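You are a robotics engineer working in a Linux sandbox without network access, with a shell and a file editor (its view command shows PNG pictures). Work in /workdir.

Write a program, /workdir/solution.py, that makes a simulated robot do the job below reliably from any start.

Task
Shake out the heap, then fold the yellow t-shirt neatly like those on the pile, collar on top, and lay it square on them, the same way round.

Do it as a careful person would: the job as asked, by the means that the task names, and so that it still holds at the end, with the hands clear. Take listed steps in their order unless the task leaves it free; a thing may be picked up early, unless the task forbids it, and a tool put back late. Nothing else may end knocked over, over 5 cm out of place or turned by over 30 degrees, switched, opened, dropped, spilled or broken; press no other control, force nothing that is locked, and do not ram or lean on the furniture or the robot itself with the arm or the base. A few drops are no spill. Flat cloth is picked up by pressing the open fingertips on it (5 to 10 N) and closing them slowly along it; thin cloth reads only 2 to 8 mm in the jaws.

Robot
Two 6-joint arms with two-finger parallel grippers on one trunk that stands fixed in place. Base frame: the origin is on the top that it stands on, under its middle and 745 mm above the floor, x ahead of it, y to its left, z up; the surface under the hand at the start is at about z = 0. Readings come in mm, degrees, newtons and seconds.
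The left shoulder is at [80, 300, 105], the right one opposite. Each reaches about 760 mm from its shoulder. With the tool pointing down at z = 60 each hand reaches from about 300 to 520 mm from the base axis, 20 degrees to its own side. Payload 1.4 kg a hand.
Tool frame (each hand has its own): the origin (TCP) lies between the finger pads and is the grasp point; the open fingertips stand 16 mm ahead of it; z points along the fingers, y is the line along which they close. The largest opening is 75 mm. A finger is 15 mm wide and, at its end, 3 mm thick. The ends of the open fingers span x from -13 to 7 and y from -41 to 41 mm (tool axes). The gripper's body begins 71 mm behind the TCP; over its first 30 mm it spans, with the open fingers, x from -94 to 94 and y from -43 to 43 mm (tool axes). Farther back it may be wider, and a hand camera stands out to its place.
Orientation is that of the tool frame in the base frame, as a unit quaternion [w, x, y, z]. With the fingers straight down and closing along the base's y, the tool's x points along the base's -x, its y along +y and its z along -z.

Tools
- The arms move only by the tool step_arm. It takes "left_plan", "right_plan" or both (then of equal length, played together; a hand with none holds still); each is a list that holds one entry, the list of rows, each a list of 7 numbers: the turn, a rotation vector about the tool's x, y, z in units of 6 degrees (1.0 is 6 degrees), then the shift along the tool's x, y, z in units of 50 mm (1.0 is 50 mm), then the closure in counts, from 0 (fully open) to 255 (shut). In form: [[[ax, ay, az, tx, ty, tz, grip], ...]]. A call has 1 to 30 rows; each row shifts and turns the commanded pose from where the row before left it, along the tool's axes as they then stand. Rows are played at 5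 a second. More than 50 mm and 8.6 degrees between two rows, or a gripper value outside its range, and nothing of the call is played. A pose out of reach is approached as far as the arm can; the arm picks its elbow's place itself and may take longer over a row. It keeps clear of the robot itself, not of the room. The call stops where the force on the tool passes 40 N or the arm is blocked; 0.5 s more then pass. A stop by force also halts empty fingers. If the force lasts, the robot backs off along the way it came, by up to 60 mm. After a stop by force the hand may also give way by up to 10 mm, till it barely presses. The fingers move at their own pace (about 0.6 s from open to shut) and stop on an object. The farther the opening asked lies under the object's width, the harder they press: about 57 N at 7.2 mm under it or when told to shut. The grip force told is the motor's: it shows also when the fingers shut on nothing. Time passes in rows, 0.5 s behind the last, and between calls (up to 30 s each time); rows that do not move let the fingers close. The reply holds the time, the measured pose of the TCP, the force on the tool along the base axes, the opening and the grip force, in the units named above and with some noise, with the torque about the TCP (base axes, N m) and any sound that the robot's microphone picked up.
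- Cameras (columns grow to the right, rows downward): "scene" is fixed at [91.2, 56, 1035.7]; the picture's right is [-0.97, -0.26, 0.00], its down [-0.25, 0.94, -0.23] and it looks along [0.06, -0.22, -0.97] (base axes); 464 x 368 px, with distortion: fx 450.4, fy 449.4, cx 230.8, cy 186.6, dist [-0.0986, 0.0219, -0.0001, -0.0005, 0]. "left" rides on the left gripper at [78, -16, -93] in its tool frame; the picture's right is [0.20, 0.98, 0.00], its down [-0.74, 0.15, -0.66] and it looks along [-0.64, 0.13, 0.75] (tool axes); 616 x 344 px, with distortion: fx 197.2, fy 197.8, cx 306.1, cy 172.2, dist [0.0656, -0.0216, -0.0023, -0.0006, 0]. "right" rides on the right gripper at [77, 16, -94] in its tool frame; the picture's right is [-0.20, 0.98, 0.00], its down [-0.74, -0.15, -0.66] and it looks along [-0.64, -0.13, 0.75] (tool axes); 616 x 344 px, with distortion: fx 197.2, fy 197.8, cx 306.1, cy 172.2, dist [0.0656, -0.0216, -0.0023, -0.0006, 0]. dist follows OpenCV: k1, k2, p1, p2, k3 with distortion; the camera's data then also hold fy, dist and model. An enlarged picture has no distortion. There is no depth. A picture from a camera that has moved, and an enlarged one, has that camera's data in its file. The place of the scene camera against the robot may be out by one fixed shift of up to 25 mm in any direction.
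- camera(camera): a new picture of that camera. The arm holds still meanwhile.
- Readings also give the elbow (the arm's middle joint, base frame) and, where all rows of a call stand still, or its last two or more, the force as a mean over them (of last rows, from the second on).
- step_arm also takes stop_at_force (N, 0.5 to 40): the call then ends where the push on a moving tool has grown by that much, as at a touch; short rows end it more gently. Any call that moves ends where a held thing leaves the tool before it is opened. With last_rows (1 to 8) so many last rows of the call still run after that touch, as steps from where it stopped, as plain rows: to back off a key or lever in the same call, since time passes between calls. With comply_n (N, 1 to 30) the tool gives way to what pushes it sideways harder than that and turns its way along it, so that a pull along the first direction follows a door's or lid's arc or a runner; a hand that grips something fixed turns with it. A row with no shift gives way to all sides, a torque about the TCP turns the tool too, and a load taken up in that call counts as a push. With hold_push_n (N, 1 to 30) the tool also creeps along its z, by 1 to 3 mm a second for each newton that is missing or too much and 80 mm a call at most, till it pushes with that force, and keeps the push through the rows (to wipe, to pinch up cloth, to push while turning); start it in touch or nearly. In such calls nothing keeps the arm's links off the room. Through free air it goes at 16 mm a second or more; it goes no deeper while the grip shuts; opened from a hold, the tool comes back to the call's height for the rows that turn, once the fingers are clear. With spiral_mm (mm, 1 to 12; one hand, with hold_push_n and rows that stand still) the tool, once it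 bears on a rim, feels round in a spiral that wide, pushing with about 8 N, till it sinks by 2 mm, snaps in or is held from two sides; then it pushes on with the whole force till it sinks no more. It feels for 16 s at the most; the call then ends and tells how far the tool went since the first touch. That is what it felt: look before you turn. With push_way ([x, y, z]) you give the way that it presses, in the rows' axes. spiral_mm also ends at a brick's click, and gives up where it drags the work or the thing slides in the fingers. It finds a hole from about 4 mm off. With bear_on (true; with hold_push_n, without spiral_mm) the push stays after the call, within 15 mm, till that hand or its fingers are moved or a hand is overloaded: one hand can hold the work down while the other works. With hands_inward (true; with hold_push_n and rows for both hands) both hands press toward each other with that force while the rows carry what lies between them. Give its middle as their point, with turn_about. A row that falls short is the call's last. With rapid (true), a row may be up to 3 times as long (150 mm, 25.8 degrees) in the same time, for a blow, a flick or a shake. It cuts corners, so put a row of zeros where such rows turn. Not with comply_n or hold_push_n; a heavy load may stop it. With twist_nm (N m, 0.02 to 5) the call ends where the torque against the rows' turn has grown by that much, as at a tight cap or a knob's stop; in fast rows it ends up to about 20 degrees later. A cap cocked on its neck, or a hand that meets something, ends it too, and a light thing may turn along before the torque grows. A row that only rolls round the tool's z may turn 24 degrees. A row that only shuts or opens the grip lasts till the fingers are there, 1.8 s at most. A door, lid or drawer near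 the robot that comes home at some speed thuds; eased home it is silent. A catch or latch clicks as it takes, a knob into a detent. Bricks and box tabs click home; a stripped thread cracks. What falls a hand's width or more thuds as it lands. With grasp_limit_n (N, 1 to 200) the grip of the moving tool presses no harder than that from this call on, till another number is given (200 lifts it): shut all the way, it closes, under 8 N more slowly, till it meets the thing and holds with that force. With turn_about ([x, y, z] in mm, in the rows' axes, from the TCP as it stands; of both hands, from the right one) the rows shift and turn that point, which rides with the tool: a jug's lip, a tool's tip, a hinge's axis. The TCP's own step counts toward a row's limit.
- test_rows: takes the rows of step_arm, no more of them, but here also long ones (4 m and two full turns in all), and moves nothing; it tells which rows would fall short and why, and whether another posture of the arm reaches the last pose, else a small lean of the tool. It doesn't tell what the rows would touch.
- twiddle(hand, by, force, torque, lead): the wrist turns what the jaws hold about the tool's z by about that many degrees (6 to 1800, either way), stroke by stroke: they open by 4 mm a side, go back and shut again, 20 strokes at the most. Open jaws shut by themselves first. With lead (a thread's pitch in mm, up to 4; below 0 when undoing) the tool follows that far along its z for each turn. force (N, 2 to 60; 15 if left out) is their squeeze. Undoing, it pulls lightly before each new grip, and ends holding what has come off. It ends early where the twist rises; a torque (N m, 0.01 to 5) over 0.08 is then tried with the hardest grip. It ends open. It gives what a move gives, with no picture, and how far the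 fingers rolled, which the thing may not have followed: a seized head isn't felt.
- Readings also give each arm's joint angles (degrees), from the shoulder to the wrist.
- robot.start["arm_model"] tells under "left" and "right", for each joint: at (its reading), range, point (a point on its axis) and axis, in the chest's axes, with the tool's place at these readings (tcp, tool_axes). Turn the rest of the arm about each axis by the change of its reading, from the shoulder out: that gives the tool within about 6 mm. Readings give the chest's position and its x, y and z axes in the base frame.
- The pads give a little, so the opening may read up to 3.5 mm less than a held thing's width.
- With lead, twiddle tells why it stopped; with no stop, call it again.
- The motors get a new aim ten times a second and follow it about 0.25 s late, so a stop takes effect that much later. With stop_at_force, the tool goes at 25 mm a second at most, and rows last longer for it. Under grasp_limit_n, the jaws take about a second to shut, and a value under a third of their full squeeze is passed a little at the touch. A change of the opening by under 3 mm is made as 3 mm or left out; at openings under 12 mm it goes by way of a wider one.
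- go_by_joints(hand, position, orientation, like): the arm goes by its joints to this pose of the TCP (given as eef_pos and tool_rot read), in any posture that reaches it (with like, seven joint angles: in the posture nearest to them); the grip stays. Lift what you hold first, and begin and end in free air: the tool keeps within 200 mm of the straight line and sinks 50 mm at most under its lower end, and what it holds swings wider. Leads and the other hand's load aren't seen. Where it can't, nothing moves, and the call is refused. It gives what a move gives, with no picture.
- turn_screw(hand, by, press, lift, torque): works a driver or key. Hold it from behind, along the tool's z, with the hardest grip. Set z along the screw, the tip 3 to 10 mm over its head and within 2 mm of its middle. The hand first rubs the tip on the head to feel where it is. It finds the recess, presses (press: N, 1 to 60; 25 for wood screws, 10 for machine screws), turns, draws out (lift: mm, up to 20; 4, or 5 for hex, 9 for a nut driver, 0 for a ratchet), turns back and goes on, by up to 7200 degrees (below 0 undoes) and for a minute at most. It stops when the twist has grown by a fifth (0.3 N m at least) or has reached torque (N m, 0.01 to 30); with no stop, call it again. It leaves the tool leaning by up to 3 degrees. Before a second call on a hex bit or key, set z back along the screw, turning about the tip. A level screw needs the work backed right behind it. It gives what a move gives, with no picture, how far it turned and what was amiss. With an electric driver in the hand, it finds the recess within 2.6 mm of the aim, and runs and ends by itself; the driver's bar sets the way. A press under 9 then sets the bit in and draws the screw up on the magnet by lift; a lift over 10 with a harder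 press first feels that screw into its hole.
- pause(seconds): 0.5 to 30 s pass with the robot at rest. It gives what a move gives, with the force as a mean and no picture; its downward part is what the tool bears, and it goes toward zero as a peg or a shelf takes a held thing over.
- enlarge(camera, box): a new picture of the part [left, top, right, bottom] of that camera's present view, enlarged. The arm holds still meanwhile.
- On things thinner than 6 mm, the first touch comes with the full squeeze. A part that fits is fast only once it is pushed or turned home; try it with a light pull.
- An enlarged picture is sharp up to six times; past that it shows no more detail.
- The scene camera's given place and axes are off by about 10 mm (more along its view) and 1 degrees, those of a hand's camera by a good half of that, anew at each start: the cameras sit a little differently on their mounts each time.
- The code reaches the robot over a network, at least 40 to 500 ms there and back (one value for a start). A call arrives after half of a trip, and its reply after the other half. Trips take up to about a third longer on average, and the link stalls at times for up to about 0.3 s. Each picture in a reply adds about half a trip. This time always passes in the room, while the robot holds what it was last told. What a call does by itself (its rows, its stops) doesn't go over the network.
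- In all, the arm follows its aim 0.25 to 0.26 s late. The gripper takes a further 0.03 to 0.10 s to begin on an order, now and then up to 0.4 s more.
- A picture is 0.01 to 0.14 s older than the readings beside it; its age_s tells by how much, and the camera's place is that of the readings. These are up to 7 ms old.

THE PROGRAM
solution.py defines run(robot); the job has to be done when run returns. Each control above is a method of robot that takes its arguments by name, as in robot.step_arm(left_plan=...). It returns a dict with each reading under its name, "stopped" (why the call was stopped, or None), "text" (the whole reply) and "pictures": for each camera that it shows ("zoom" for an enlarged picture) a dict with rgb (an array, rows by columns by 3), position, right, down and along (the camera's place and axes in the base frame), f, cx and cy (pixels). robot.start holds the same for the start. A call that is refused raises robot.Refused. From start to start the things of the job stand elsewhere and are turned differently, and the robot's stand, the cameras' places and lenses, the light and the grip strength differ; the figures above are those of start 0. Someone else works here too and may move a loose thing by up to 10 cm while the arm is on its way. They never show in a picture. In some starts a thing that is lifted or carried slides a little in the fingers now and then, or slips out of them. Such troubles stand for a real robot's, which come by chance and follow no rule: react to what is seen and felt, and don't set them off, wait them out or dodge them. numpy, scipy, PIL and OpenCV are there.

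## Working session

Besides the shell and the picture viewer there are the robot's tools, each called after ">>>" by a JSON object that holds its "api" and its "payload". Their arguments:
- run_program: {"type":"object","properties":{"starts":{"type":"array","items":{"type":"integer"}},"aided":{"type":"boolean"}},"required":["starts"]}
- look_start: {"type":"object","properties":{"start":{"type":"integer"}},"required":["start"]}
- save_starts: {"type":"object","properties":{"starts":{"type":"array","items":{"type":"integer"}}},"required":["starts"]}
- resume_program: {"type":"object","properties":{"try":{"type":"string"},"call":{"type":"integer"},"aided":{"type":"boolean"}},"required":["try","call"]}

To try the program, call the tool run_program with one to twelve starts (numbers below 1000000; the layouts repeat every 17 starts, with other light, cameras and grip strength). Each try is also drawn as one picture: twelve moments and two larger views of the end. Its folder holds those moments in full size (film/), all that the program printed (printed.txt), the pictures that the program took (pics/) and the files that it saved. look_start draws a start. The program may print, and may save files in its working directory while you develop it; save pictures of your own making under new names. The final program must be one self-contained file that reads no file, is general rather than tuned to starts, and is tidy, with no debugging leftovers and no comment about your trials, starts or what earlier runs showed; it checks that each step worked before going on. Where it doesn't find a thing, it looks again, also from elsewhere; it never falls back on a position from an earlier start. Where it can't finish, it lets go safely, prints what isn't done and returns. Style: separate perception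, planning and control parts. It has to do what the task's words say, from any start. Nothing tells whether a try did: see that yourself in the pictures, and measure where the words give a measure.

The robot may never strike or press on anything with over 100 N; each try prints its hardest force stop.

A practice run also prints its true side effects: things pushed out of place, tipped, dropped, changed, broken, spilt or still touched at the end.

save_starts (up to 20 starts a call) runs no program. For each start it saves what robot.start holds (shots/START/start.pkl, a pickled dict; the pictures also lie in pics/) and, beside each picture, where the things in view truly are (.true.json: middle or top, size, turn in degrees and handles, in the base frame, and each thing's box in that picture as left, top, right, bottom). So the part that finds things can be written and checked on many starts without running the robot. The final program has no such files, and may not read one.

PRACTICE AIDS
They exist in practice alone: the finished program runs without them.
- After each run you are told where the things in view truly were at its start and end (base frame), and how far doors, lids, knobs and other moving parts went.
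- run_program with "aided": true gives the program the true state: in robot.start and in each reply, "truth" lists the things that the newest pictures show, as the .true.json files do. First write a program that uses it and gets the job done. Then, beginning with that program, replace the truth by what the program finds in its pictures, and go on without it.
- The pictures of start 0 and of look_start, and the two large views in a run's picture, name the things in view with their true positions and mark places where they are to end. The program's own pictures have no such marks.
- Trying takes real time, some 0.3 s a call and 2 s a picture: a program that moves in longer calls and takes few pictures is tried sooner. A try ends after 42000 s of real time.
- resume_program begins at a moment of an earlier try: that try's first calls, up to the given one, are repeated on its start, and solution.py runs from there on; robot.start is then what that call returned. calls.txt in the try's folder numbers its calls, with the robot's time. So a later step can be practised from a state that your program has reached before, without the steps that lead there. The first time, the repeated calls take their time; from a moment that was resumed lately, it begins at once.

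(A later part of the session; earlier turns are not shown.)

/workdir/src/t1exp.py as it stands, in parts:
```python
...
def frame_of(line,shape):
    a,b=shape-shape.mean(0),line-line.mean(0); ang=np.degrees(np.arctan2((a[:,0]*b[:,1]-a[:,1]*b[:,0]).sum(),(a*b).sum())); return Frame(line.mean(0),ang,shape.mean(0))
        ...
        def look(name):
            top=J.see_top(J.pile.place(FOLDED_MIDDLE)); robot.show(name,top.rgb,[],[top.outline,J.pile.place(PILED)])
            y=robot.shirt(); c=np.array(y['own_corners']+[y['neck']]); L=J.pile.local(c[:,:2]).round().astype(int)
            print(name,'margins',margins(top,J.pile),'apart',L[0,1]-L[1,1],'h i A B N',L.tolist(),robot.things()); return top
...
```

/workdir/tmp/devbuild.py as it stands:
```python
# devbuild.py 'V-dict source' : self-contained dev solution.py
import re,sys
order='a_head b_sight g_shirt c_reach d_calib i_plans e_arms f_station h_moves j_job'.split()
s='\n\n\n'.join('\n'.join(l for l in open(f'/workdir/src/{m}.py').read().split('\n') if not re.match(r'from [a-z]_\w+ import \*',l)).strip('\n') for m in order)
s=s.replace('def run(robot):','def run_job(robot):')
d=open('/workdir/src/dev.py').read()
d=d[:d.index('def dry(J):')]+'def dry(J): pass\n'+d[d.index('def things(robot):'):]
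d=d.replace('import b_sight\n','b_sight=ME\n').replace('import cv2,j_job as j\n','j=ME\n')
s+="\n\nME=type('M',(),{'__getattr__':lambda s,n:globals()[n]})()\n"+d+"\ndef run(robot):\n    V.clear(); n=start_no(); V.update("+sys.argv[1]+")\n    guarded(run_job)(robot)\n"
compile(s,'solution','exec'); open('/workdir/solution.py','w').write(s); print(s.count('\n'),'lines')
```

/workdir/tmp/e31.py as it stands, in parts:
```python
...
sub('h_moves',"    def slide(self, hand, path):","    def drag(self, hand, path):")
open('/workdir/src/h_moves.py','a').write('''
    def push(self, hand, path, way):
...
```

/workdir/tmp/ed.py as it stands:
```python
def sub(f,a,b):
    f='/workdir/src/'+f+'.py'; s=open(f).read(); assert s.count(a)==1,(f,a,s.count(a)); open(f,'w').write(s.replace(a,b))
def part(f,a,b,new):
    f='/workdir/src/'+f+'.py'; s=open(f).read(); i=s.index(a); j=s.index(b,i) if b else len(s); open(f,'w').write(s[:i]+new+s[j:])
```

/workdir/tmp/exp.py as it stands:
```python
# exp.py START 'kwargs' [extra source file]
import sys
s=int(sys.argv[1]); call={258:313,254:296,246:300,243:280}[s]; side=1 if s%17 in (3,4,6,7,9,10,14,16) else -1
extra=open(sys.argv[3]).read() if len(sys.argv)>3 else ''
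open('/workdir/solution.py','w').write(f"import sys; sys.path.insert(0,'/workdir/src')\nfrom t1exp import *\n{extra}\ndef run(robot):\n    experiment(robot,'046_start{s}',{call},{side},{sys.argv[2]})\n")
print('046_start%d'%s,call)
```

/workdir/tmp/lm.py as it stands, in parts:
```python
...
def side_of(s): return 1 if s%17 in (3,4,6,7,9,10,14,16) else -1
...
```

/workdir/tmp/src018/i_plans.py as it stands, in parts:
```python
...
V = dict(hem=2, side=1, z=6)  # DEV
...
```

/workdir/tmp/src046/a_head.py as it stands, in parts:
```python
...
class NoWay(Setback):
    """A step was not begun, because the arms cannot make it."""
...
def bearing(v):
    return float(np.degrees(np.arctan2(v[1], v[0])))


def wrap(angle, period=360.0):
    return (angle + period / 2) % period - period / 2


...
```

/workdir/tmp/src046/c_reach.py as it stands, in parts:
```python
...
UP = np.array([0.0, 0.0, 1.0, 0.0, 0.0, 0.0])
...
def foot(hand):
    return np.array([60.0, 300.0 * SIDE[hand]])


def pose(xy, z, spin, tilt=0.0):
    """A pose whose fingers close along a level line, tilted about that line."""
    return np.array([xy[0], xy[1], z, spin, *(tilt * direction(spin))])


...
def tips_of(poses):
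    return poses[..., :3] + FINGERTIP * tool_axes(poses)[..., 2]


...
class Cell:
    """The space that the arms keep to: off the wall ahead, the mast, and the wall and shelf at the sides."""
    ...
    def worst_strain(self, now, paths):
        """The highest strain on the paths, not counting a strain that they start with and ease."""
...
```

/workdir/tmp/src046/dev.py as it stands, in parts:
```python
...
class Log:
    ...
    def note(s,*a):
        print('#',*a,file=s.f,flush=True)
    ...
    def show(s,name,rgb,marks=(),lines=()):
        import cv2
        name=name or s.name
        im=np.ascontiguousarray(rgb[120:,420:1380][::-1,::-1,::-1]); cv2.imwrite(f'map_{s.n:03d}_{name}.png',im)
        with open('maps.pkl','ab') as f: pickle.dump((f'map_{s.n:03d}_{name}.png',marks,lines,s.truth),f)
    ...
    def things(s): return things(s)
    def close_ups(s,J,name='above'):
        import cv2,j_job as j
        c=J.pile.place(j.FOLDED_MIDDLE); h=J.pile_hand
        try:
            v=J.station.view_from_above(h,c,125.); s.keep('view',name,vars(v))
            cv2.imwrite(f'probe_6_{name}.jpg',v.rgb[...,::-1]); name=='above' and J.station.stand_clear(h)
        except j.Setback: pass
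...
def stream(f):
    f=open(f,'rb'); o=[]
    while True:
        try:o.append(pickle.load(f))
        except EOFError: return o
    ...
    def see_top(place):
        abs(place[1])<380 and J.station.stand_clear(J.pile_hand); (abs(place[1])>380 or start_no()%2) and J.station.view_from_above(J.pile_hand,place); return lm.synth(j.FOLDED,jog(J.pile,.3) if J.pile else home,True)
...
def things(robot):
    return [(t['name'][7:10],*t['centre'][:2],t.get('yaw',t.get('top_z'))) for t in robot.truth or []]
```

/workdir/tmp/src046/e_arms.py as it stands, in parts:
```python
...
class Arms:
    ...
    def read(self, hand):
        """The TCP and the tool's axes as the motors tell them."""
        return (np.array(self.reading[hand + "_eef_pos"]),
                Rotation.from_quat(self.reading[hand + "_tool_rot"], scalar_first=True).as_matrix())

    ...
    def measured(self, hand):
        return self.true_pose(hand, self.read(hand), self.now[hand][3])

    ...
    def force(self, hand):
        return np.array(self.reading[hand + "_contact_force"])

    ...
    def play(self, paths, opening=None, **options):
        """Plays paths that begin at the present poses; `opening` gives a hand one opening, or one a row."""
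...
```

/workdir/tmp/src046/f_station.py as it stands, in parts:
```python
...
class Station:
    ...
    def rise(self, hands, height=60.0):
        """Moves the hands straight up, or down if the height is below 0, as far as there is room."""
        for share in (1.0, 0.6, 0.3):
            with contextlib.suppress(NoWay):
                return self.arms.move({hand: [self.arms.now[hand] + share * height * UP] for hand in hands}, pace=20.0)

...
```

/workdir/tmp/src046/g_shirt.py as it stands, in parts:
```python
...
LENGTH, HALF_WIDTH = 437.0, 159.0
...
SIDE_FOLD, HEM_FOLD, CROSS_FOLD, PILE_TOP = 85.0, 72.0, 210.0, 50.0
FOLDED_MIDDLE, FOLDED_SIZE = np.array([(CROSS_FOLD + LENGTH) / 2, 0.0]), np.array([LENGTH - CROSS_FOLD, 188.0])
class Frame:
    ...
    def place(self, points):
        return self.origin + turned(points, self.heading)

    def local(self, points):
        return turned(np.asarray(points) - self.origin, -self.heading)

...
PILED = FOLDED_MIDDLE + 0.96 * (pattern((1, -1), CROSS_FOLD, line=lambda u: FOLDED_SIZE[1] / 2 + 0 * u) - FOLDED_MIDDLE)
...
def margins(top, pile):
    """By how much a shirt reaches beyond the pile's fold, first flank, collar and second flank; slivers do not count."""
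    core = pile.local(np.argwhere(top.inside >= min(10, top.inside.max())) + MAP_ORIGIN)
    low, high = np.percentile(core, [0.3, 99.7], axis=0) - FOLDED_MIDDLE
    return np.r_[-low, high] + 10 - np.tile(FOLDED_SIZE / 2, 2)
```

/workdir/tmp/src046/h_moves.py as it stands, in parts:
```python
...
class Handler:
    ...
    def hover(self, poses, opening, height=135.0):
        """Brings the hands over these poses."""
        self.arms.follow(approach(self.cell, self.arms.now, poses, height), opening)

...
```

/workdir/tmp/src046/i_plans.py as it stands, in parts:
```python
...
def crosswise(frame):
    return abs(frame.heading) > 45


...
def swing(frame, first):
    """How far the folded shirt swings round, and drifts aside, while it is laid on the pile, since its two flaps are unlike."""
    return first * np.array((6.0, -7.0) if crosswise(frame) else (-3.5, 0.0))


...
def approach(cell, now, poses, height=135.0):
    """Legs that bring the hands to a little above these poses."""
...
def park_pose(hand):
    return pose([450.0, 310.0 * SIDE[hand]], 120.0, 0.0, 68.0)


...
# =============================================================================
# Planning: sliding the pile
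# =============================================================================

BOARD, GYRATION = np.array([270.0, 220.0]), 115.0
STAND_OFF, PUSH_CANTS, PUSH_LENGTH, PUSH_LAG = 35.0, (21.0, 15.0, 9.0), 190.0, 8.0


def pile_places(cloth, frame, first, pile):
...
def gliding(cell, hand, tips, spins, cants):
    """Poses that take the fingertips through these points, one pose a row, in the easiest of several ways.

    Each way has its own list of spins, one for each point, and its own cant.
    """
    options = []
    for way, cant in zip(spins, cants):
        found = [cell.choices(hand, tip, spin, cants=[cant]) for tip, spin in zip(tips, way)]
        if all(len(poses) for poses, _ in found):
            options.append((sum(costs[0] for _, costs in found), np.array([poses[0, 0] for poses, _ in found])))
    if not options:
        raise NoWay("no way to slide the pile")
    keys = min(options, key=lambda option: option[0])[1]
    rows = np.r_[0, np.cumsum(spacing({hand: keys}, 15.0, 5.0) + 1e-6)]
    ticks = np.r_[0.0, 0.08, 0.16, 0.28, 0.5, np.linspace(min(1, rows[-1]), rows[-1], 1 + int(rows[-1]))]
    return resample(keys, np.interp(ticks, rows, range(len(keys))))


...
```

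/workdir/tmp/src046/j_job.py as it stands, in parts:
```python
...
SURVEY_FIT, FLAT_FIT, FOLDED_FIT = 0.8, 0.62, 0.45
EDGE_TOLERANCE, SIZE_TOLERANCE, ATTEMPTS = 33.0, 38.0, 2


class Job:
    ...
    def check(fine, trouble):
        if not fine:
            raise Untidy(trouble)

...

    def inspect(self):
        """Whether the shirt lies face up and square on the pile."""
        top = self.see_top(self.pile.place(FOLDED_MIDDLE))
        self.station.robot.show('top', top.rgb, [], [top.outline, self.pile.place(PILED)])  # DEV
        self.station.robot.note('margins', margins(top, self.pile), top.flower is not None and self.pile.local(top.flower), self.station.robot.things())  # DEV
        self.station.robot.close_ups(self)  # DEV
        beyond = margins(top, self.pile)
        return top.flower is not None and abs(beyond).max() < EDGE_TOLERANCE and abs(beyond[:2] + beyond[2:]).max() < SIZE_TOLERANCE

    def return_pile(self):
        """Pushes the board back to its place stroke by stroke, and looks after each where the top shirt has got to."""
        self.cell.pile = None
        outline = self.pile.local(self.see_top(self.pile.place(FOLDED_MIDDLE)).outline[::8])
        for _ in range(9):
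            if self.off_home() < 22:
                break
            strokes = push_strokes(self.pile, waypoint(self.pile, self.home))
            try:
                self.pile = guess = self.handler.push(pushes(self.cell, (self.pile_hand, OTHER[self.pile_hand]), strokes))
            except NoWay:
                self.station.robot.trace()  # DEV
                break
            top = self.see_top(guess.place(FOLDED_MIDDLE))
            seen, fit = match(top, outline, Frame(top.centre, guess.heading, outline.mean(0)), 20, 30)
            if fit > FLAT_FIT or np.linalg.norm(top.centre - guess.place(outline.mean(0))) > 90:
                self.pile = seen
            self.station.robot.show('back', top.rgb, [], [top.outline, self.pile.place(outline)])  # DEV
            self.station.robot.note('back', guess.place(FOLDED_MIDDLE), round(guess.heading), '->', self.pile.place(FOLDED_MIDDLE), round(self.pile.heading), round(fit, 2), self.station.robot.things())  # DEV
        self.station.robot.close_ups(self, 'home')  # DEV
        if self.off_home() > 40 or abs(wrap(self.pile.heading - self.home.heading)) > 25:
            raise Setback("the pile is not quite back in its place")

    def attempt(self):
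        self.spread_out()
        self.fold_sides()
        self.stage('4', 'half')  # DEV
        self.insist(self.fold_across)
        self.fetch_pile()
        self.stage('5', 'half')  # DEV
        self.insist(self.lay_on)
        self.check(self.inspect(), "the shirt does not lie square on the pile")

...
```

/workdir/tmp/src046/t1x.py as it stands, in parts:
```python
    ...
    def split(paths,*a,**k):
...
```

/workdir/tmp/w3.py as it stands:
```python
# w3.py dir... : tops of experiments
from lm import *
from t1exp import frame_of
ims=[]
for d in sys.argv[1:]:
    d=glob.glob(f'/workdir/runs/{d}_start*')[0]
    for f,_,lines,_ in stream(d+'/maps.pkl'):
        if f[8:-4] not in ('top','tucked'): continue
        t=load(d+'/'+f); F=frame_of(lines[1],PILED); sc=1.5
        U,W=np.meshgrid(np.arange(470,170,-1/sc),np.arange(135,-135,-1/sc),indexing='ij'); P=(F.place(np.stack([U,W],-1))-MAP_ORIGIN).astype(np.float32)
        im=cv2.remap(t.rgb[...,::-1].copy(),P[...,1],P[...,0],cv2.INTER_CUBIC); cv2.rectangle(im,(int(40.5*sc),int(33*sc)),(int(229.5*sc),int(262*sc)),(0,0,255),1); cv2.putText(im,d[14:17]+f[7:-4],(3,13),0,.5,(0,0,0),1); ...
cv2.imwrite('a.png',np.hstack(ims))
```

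View /workdir/tmp/a.png

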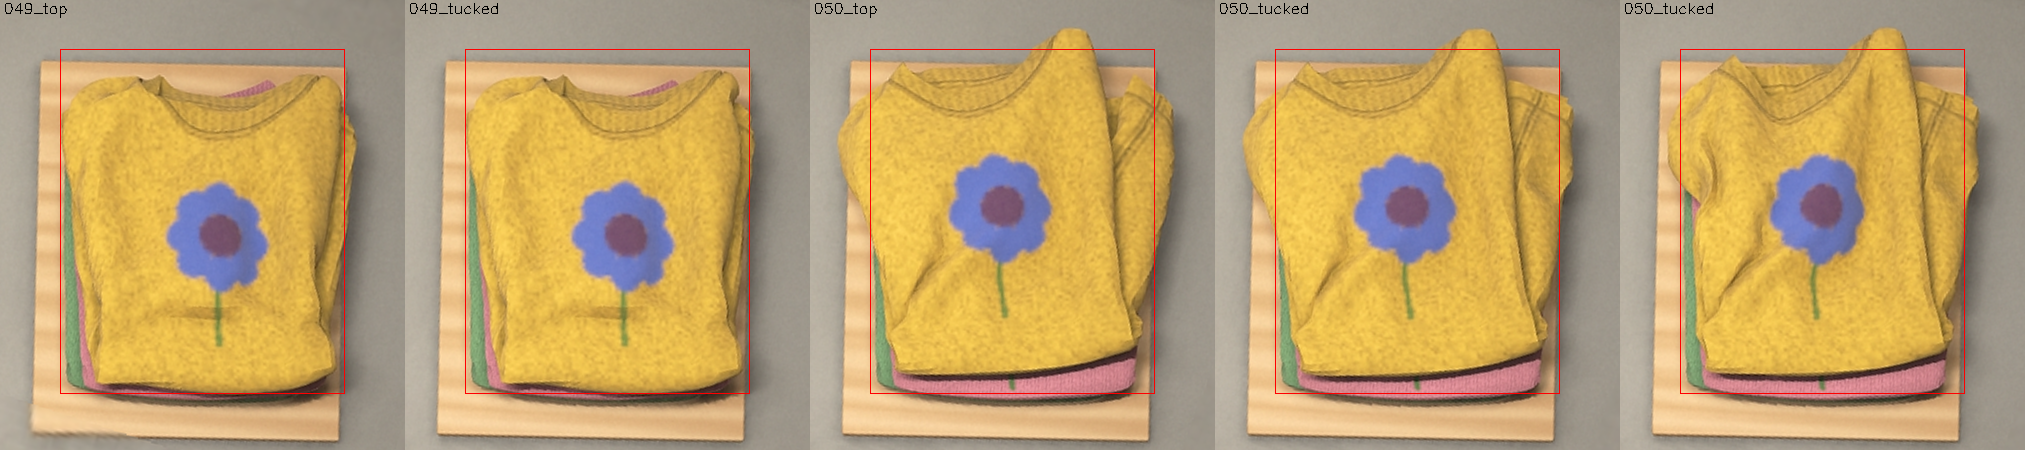

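```bash
cd /workdir/tmp; cat > e58.py <<'EOF'
from ed import *
sub('i_plans','return first * np.array((6.0, -7.0) if crosswise(frame) else (-3.5, 0.0))','return first * np.array((4.5, -1.0) if crosswise(frame) else (1.0, -5.0))')
s=open('/workdir/src/g_shirt.py').read()
open('/workdir/src/g_shirt.py','w').write(s.rstrip('\n')+'''


def bulge(top, pile, side):
    """Where a flank of the shirt on the pile sticks out: the u of that place, the v of the flank's line, and by how much."""
    (u, v), marks = (pile.local(top.outline) * [1, side]).T, np.arange(CROSS_FOLD + 25, LENGTH - 15, 10.0)
    edge = np.array([v[abs(u - mark) <= 5].max(initial=0) for mark in marks])
    line = max(np.percentile(edge, 30), FOLDED_SIZE[1] / 2)
    return np.average(marks, weights=np.maximum(edge - line, 1e-3)**2), line, edge.max() - line
''')
EOF
python e58.py; cat > b1.py <<'EOF'
# b1.py RUNS : bulges of tops
from lm import *
from t1exp import frame_of
for run in sys.argv[1].split(','):
  for d in sorted(glob.glob(f'/workdir/runs/{run}_start*'),key=lambda r:(side_of(int(r.split('start')[-1])),int(r.split('start')[-1]))):
    s=int(d.split('start')[-1])
    for f,_,lines,truth in [m for m in stream(d+'/maps.pkl') if m[0][8:-4]=='top']:
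        F=frame_of(lines[1],PILED); T=type('T',(),dict(outline=lines[0]))
        print(run,s,'LR'[side_of(s)<0],'pile',F.place(FOLDED_MIDDLE).round(),round(F.heading),'left',np.round(bulge(T,F,1)),'right',np.round(bulge(T,F,-1)))
EOF
python b1.py 045,046; python p7.py 046 >/dev/null
```

```text
045 233 R pile [ 385. -245.] 179 left [325.  94.  -4.] right [373. 101.  30.]
045 234 R pile [ 406. -236.] 170 left [269.  94.   8.] right [325.  94.  -8.]
045 236 R pile [ 380. -259.] -172 left [325.  94. -14.] right [355.  94.  19.]
045 238 R pile [ 369. -233.] -175 left [325.  94.  -2.] right [378.  94.  34.]
045 239 R pile [ 384. -257.] -172 left [270.  95.   2.] right [384.  94.  17.]
045 240 R pile [ 378. -251.] 175 left [325.  94.  -8.] right [345.  94.  18.]
045 235 L pile [415. 136.] 14 left [391.  94.  16.] right [393.  94.   7.]
045 237 L pile [403. 135.] 12 left [373.  94.   6.] right [395.  94.   0.]
045 241 L pile [416. 117.] 13 left [325.  94.  -9.] right [358.  94.   5.]
045 242 L pile [410. 138.] 11 left [372.  94.   6.] right [381.  94.   9.]
045 244 L pile [406. 124.] 18 left [415.  94.  16.] right [379.  94.  15.]
045 245 L pile [410. 122.] 16 left [325.  94.  -5.] right [392.  94.  12.]
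046 243 R pile [ 376. -231.] 180 left [371.  94.   2.] right [353. 101.  14.]
046 246 R pile [ 403. -240.] -172 left [325.  94.  -4.] right [366.  95.  26.]
046 249 R pile [ 370. -237.] -179 left [325.  94.  -7.] right [395.  94.   7.]
046 250 R pile [ 366. -248.] 178 left [357.  94.   3.] right [404.  94.   0.]
046 251 R pile [ 397. -229.] 171 left [250.  94.  13.] right [382.  94.   6.]
046 253 R pile [ 384. -234.] -176 left [325.  94.  -8.] right [389.  94.   5.]
046 255 R pile [ 401. -244.] -177 left [325.  94.  -2.] right [395.  94.  10.]
046 247 L pile [413. 131.] 7 left [326.  96.   3.] right [364.  96.   7.]
046 248 L pile [407. 131.] 12 left [365.  94.  11.] right [398.  94.  12.]
046 252 L pile [413. 122.] 13 left [356.  94.  15.] right [379.  94.   9.]
046 254 L pile [402. 133.] 10 left [325.  94.  -6.] right [379. 104.  13.]
046 258 L pile [403. 128.] 11 left [376.  94.   4.] right [363.  95.  12.]
```

View /workdir/tmp/a.png

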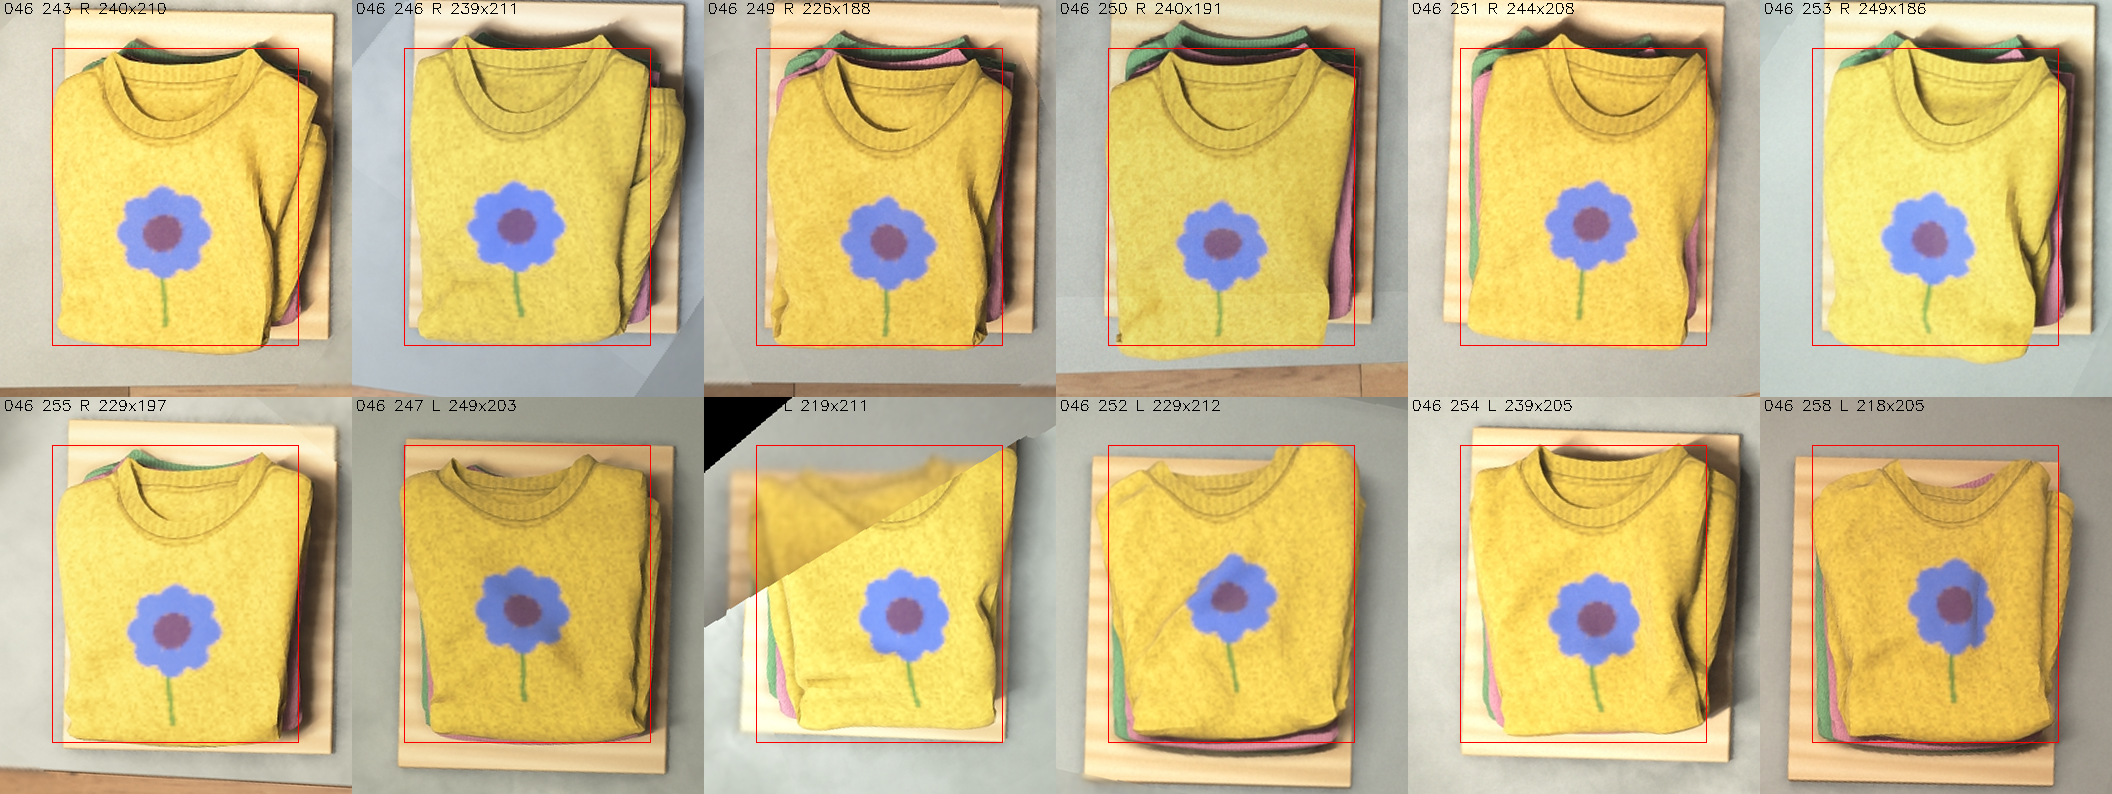

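```bash
cd /workdir/tmp; grep -n "def bulge" -A8 ../src/g_shirt.py; grep -n "def swing" -A3 ../src/i_plans.py; cat > e59.py <<'EOF'
from ed import *
sub('i_plans','''        raise NoWay("no way to slide the pile")
    keys''','''        raise NoWay("the fingertips cannot make that stroke")
    keys''')
sub('i_plans','''# Planning: sliding the pile
''','''# Planning: sliding the pile, and tucking in the shirt on it
''')
sub('i_plans','''STAND_OFF, PUSH_CANTS, PUSH_LENGTH, PUSH_LAG = 35.0, (21.0, 15.0, 9.0), 190.0, 8.0
''','''STAND_OFF, PUSH_CANTS, PUSH_LENGTH, PUSH_LAG = 35.0, (21.0, 15.0, 9.0), 190.0, 8.0
TUCK_OPENING, SPRINGBACK = 55.0, 30.0
''')
s=open('/workdir/src/i_plans.py').read()
open('/workdir/src/i_plans.py','w').write(s.rstrip('\n')+'''


def tucks(cell, pile, side, u, line, excess):
    """Strokes of both open fingers side by side that take a drooping bulge back over the pile, as (hand, poses)."""
    stroke = np.array([(line + excess + 22, -8), (FOLDED_SIZE[1] / 2 + 6, 2), (line - SPRINGBACK, 3)])
    tips = np.c_[pile.place(np.c_[np.full(3, u), side * stroke[:, 0]]), PILE_TOP + stroke[:, 1]]
    for hand in sorted(SIDE, key=lambda hand: -SIDE[hand] * tips[0, 1]):
        arm = bearing(tips[1, :2] - foot(hand))
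        spins = [np.full(3, arm + wrap(pile.heading + quarter - arm)) for quarter in (-90, 90)]
        with contextlib.suppress(NoWay):
            yield hand, gliding(cell, hand, tips, spins, (0.0, 0.0))
''')
s=open('/workdir/src/h_moves.py').read()
open('/workdir/src/h_moves.py','w').write(s.rstrip('\n')+'''

    def tuck(self, options):
        """Makes the first of these strokes that a hand can get to, at its true height, and takes it back before it rises."""
        arms = self.arms
        for hand, path in options:
            try:
                self.hover({hand: path[0]}, {hand: TUCK_OPENING}, 190.0)
            except NoWay:
                continue
            with contextlib.suppress(Bumped):
                arms.play({hand: np.linspace(arms.now[hand], path[0], 5)})
                path = path + np.clip((path[0] - arms.measured(hand))[2], -6, 10) * UP
                arms.play({hand: np.vstack([path, path[-1]])})
                self.station.robot.note('tucked', hand, self.cell.pile.local(tips_of(arms.measured(hand))[:2]), tips_of(arms.measured(hand))[2], path[-1, 3:], arms.force(hand))  # DEV
                arms.play({hand: np.linspace(path[-1], path[0] + 14 * UP, 6)})
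            return self.station.rise([hand], 100.0)
        raise NoWay("no hand can get at the shirt's flank")
''')
part('j_job','    def inspect(self):','    def return_pile','''    def square_up(self):
        """Tucks in what sticks out at the flanks of the shirt on the pile, and gives the shirt as it then lies."""
        place = self.pile.place(FOLDED_MIDDLE)
        top = self.see_top(place)
        for side in (-1, 1, -1, 1):
            u, line, excess = bulge(top, self.pile, side)
            excess = V.get('tuck') or excess  # DEV
            if NEAT_BULGE < excess < WORST_BULGE:
                self.station.robot.show('before', top.rgb, [], [top.outline, self.pile.place(PILED)])  # DEV
                self.station.robot.note('bulge', side, round(u), round(line), round(excess))  # DEV
                with contextlib.suppress(NoWay):
                    self.handler.tuck(tucks(self.cell, self.pile, side, u, line, excess))
                    top = self.see_top(place)
        return top

    def lies_square(self, top):
        """Whether the shirt lies face up and square on the pile."""
        self.station.robot.show('top', top.rgb, [], [top.outline, self.pile.place(PILED)])  # DEV
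        self.station.robot.note('margins', margins(top, self.pile), top.flower is not None and self.pile.local(top.flower), self.station.robot.things())  # DEV
        self.station.robot.close_ups(self)  # DEV
        beyond = margins(top, self.pile)
        return top.flower is not None and abs(beyond).max() < EDGE_TOLERANCE and abs(beyond[:2] + beyond[2:]).max() < SIZE_TOLERANCE

''')
sub('j_job','self.check(self.inspect(), ','self.check(self.lies_square(self.square_up()), ')
sub('j_job','EDGE_TOLERANCE, SIZE_TOLERANCE, ATTEMPTS = 33.0, 38.0, 2\n','EDGE_TOLERANCE, SIZE_TOLERANCE, ATTEMPTS = 33.0, 38.0, 2\nNEAT_BULGE, WORST_BULGE = 11.5, 45.0\n')
EOF
python e59.py; cat > b2.py <<'EOF'
# b2.py RUNS : tuck plans for the piles of these runs
from lm import *
from t1exp import frame_of
from i_plans import *
for run in sys.argv[1].split(','):
  for d in sorted(glob.glob(f'/workdir/runs/{run}_start*'),key=lambda r:(side_of(int(r.split('start')[-1])),int(r.split('start')[-1]))):
    s=int(d.split('start')[-1])
    for f,_,lines,truth in [m for m in stream(d+'/maps.pkl') if m[0][8:-4]=='top']:
        F=frame_of(lines[1],PILED); cell=Cell(); cell.open_side=side_of(s); cell.pile=F; h='left' if side_of(s)>0 else 'right'
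        now={h:pose([300,480*SIDE[h]],170,40*SIDE[h],20),OTHER[h]:park_pose(OTHER[h])}
        for side in (-1,1):
            o=[]
            for hand,p in tucks(cell,F,side,375,95,20):
                try: approach(cell,now,{hand:p[0]},190.); ok='ok'
                except NoWay: ok='NOWAY'
                o.append(f'{hand} {ok} n={len(p)} spin {p[0,3]:.0f} lean {p[0,4:].round()}->{p[-1,4:].round()} strain {cell.worst_strain(now,{hand:p}):.1f}')
            print(s,'LR'[side_of(s)<0],side,F.place([375,side*95]).round(),' | '.join(o))
EOF
python b2.py 046
```

```text
150:def bulge(top, pile, side):
151-    """Where a flank of the shirt on the pile sticks out: the u of that place, the v of the flank's line, and by how much."""
152-    (u, v), marks = (pile.local(top.outline) * [1, side]).T, np.arange(CROSS_FOLD + 25, LENGTH - 15, 10.0)
153-    edge = np.array([v[abs(u - mark) <= 5].max(initial=0) for mark in marks])
154-    line = max(np.percentile(edge, 30), FOLDED_SIZE[1] / 2)
155-    return np.average(marks, weights=np.maximum(edge - line, 1e-3)**2), line, edge.max() - line
211:def swing(frame, first):
212-    """How far the folded shirt swings round, and drifts aside, while it is laid on the pile, since its two flaps are unlike."""
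213-    return first * np.array((4.5, -1.0) if crosswise(frame) else (1.0, -5.0))
214-
243 R -1 [ 325. -136.] right ok n=10 spin 90 lean [0. 0.]->[0. 0.] strain 0.0 | left ok n=10 spin -90 lean [ -0. -20.]->[ -0. -36.] strain 0.0
243 R 1 [ 324. -326.] right ok n=10 spin -90 lean [ 0. -0.]->[ 0. -0.] strain 0.0
246 R -1 [ 338. -153.] right ok n=10 spin 98 lean [-0.  0.]->[-0.  0.] strain 0.0 | left ok n=10 spin -82 lean [  3. -24.]->[  5. -36.] strain 0.0
246 R 1 [ 366. -341.] right ok n=10 spin -82 lean [0. 0.]->[0. 0.] strain 0.0
249 R -1 [ 318. -142.] right ok n=10 spin 91 lean [-0.  0.]->[-0.  0.] strain 0.0 | left ok n=10 spin -89 lean [  0. -20.]->[  0. -36.] strain 0.0
249 R 1 [ 320. -332.] right ok n=10 spin -89 lean [0. 0.]->[0. 0.] strain 0.0
250 R -1 [ 318. -151.] right ok n=10 spin 88 lean [0. 0.]->[0. 0.] strain 0.0 | left ok n=10 spin -92 lean [ -1. -20.]->[ -1. -36.] strain 0.0
250 R 1 [ 312. -341.] right ok n=10 spin -92 lean [ 0. -0.]->[ 0. -0.] strain 0.0
251 R -1 [ 360. -128.] right ok n=10 spin 81 lean [1. 4.]->[1. 4.] strain 0.0 | left ok n=10 spin -99 lean [ -4. -28.]->[ -6. -40.] strain 0.0
251 R 1 [ 332. -316.] right ok n=10 spin 81 lean [0. 0.]->[0. 0.] strain 0.0
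253 R -1 [ 326. -143.] right ok n=10 spin 94 lean [-0.  0.]->[-0.  0.] strain 0.0 | left ok n=10 spin -86 lean [  1. -20.]->[  3. -36.] strain 0.0
253 R 1 [ 339. -333.] right ok n=10 spin -86 lean [0. 0.]->[0. 0.] strain 0.0
255 R -1 [ 344. -152.] right ok n=10 spin 93 lean [-0.  0.]->[-0.  0.] strain 0.0 | left ok n=10 spin -87 lean [  1. -24.]->[  2. -40.] strain 0.0
255 R 1 [ 355. -342.] right ok n=10 spin -87 lean [0. 0.]->[0. 0.] strain 0.0
247 L -1 [477.  43.] left ok n=10 spin -83 lean [  4. -32.]->[  3. -24.] strain 0.0 | right ok n=10 spin 97 lean [-6. 44.]->[-6. 44.] strain 0.0
247 L 1 [452. 232.] left ok n=10 spin -83 lean [  2. -12.]->[  3. -20.] strain 0.0
248 L -1 [478.  49.] left ok n=10 spin -78 lean [  7. -31.]->[  5. -23.] strain 0.0 | right ok n=10 spin -78 lean [-8. 35.]->[-9. 43.] strain 0.2
248 L 1 [437. 235.] left ok n=10 spin -78 lean [ 1. -4.]->[  3. -12.] strain 0.0
252 L -1 [484.  40.] right ok n=12 spin -77 lean [-4. 20.]->[-10.  43.] strain 0.2 | left ok n=10 spin -77 lean [  7. -31.]->[  5. -23.] strain 0.0
252 L 1 [442. 226.] left ok n=10 spin -77 lean [ 1. -4.]->[  4. -16.] strain 0.0
254 L -1 [470.  48.] left ok n=10 spin -80 lean [  6. -31.]->[  4. -24.] strain 0.0 | right ok n=10 spin 100 lean [-9. 47.]->[-8. 43.] strain 0.0
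254 L 1 [436. 235.] left ok n=10 spin -80 lean [ 1. -4.]->[  2. -12.] strain 0.0
258 L -1 [472.  45.] left ok n=10 spin -79 lean [  6. -31.]->[  5. -24.] strain 0.0 | right ok n=10 spin -79 lean [-6. 31.]->[-8. 39.] strain 0.1
258 L 1 [435. 231.] left ok n=10 spin -79 lean [ 1. -4.]->[  2. -12.] strain 0.0
```

```bash
cd /workdir/tmp; cat > tuck2.txt <<'EOF'
def tuck(J,top,look):
    J.square_up(); look('tucked')
EOF
python exp.py 258 'after=tuck,holds=((142,9,9),(142,9,18),(142,18,18)),swing=(-6.,7.)' tuck2.txt; sed -i "s/('top','tucked')/('before','tucked')/" w3.py; cat ../solution.py
```

```text
046_start258 313
import sys; sys.path.insert(0,'/workdir/src')
from t1exp import *
def tuck(J,top,look):
    J.square_up(); look('tucked')

def run(robot):
    experiment(robot,'046_start258',313,1,after=tuck,holds=((142,9,9),(142,9,18),(142,18,18)),swing=(-6.,7.))
```

>>> {"api": "resume_program", "payload": {"try": "046_start258", "call": 313, "aided": true}}

```text
start 258: the program ran to its end; ended at 528 s after 64 calls; force stops 0; side effects: shirt board was pushed out of place; picture: runs/051_start258/film.png
truly, at the start (base frame, mm): yellow t-shirt middle [270.0, 39.0, 28.0], its own corners (two of the hem, then the upper outer ends) [[205.0, 37.0, 2.0], [259.0, -38.0, 2.0], [296.0, -54.0, 1.0], [203.0, 104.0, 1.0]], the middle of its top edge [372.0, 50.0, 2.0], 20% lying open; folded pink t-shirt middle [94.0, 536.0, 39.0], turned -92.0 degrees; folded green t-shirt middle [104.0, 537.0, 18.0], turned -95.0 degrees; shirt board middle [100.0, 540.0, 4.0], turned -93.0 degrees
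truly, at the end (base frame, mm): yellow t-shirt middle [400.0, 130.0, 66.0], its own corners (two of the hem, then the upper outer ends) [[467.0, 170.0, 67.0], [504.0, 75.0, 69.0], [414.0, 133.0, 60.0], [473.0, 138.0, 68.0]], the middle of its top edge [496.0, 164.0, 51.0], 26% lying open; folded pink t-shirt middle [401.0, 131.0, 39.0], turned -78.0 degrees; folded green t-shirt middle [411.0, 144.0, 18.0], turned -81.0 degrees; shirt board middle [404.0, 138.0, 4.0], turned -79.0 degrees
{'after': <function tuck at 0x7f9ef1a3bb00>, 'holds': ((142, 9, 9), (142, 9, 18), (142, 18, 18)), 'swing': (-6.0, 7.0)}
span 142.0
gaps [5.9, 3.3] rows 32
pinched tips z 2.0 span 129.0 apart 50.0 h i A B N [[-138, 6, 12], [-146, -43, 12], [-51, 5, 20], [-102, -35, 3], [-144, -25, 0]]
top margins [-7.5 11.4  4.2 18.1] apart 137 h i A B N [[391, 43], [416, -94], [335, 6], [396, 4], [424, 20]] [('t-s', 399.0, 134.0, 92.0), ('pin', 401.0, 131.0, -78.0), ('gre', 411.0, 144.0, -81.0), ('oar', 404.0, 138.0, -79.0)]
tucked margins [-8.4  0.3  5.8  2.4] apart 100 h i A B N [[395, 29], [412, -71], [335, 3], [394, -4], [422, 17]] [('t-s', 400.0, 130.0, 96.0), ('pin', 401.0, 131.0, -78.0), ('gre', 411.0, 144.0, -81.0), ('oar', 404.0, 138.0, -79.0)]
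```

```bash
cd /workdir/tmp; python w3.py 051; grep -E "^# (bulge|tucked)" ../runs/051_start258/log.txt
```

```text
# bulge -1 368 96 12
# tucked left [368.2 -67.5] 55.31031203378067 [-78.7   4.7 -23.5] [ 2.7 -2.4  0.7]
# bulge 1 364 94 24
# tucked left [363.9  66.6] 53.58383235475256 [-78.7   2.4 -11.8] [-1.7  1.5  0.5]
# bulge 1 365 94 14
# tucked left [364.3  65. ] 52.308705352870426 [-78.7   2.4 -11.8] [-1.4  1.6 -0.9]
```

View /workdir/tmp/a.png

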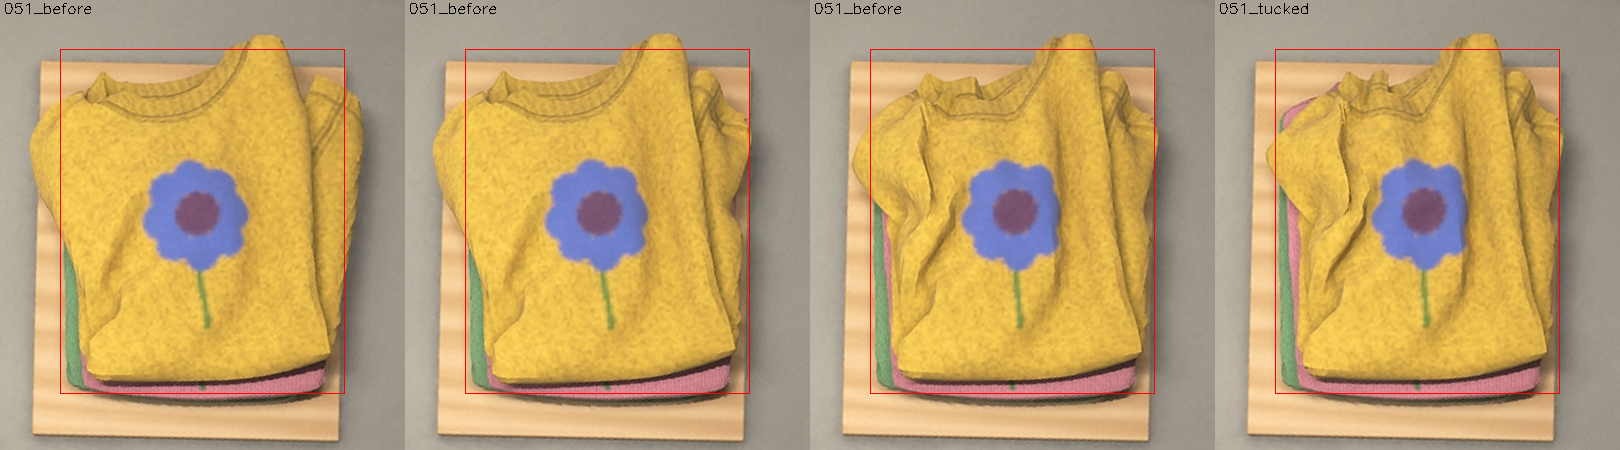

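```bash
cd /workdir/tmp; cat > e60.py <<'EOF'
from ed import *
sub('j_job','''        """Tucks in what sticks out at the flanks of the shirt on the pile, and gives the shirt as it then lies."""
        place = self.pile.place(FOLDED_MIDDLE)
        top = self.see_top(place)
        for side in (-1, 1, -1, 1):
''','''        """Tucks in what sticks out at the flanks of the shirt on the pile, and gives the shirt as it then lies.

        The lower half springs out on one side only. On the other a stroke creases the top, so more is put up with there.
        """
        place, loose = self.pile.place(FOLDED_MIDDLE), self.first_side
        top = self.see_top(place)
        for side, neat in ((loose, NEAT_BULGE), (-loose, 1.5 * NEAT_BULGE), (loose, NEAT_BULGE)):
''')
sub('j_job','if NEAT_BULGE < excess < WORST_BULGE','if neat < excess < WORST_BULGE')
EOF
python e60.py; python devbuild.py 'once=1,tuck=20'; cp ../solution.py dev_tuck.py; (python drybuilt.py /workdir/tmp/dev_tuck.py 0 & python drybuilt.py /workdir/tmp/dev_tuck.py 3; wait); grep -hE "^# (bulge|tucked)" f_start0/log.txt f_start3/log.txt
```

```text
2570 lines
3 sim 416.0 cpu 46.2 The shirt lies folded on the pile. []
0 sim 463.0 cpu 67.1 The shirt lies folded on the pile. []
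# bulge 1.0 325 94 20
# tucked right [325.  64.] 54.51600545699383 [89.7  0.1 16. ] [0 0 0]
# bulge -1.0 325 94 20
# tucked right [325. -64.] 54.14351429949764 [89.7  0.1 12. ] [0 0 0]
# bulge 1.0 325 94 20
# tucked right [325.  64.] 54.516005456993774 [89.7  0.1 16. ] [0 0 0]
# bulge -1.0 325 94 20
# tucked left [325. -64.] 54.51600545699372 [-90.2  -0.1 -16. ] [0 0 0]
# bulge 1.0 325 94 20
# tucked left [325.  64.] 54.14351429949741 [-90.2  -0.  -12. ] [0 0 0]
# bulge -1.0 325 94 20
# tucked left [325. -64.] 54.516005456993575 [-90.2  -0.1 -16. ] [0 0 0]
```

```bash
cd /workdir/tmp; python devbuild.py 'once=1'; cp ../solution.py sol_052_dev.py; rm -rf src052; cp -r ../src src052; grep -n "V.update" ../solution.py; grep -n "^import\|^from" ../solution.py
```

```text
2570 lines
2569:    V.clear(); n=start_no(); V.update(once=1)
5:import contextlib
6:import itertools
7:import re
8:from typing import NamedTuple
10:import cv2
11:import numpy as np
12:from scipy import ndimage
13:from scipy.optimize import least_squares
14:from scipy.spatial.distance import cdist
15:from scipy.spatial.transform import Rotation
2493:import os,time,json,pickle,sys,traceback
2494:import numpy as np
```

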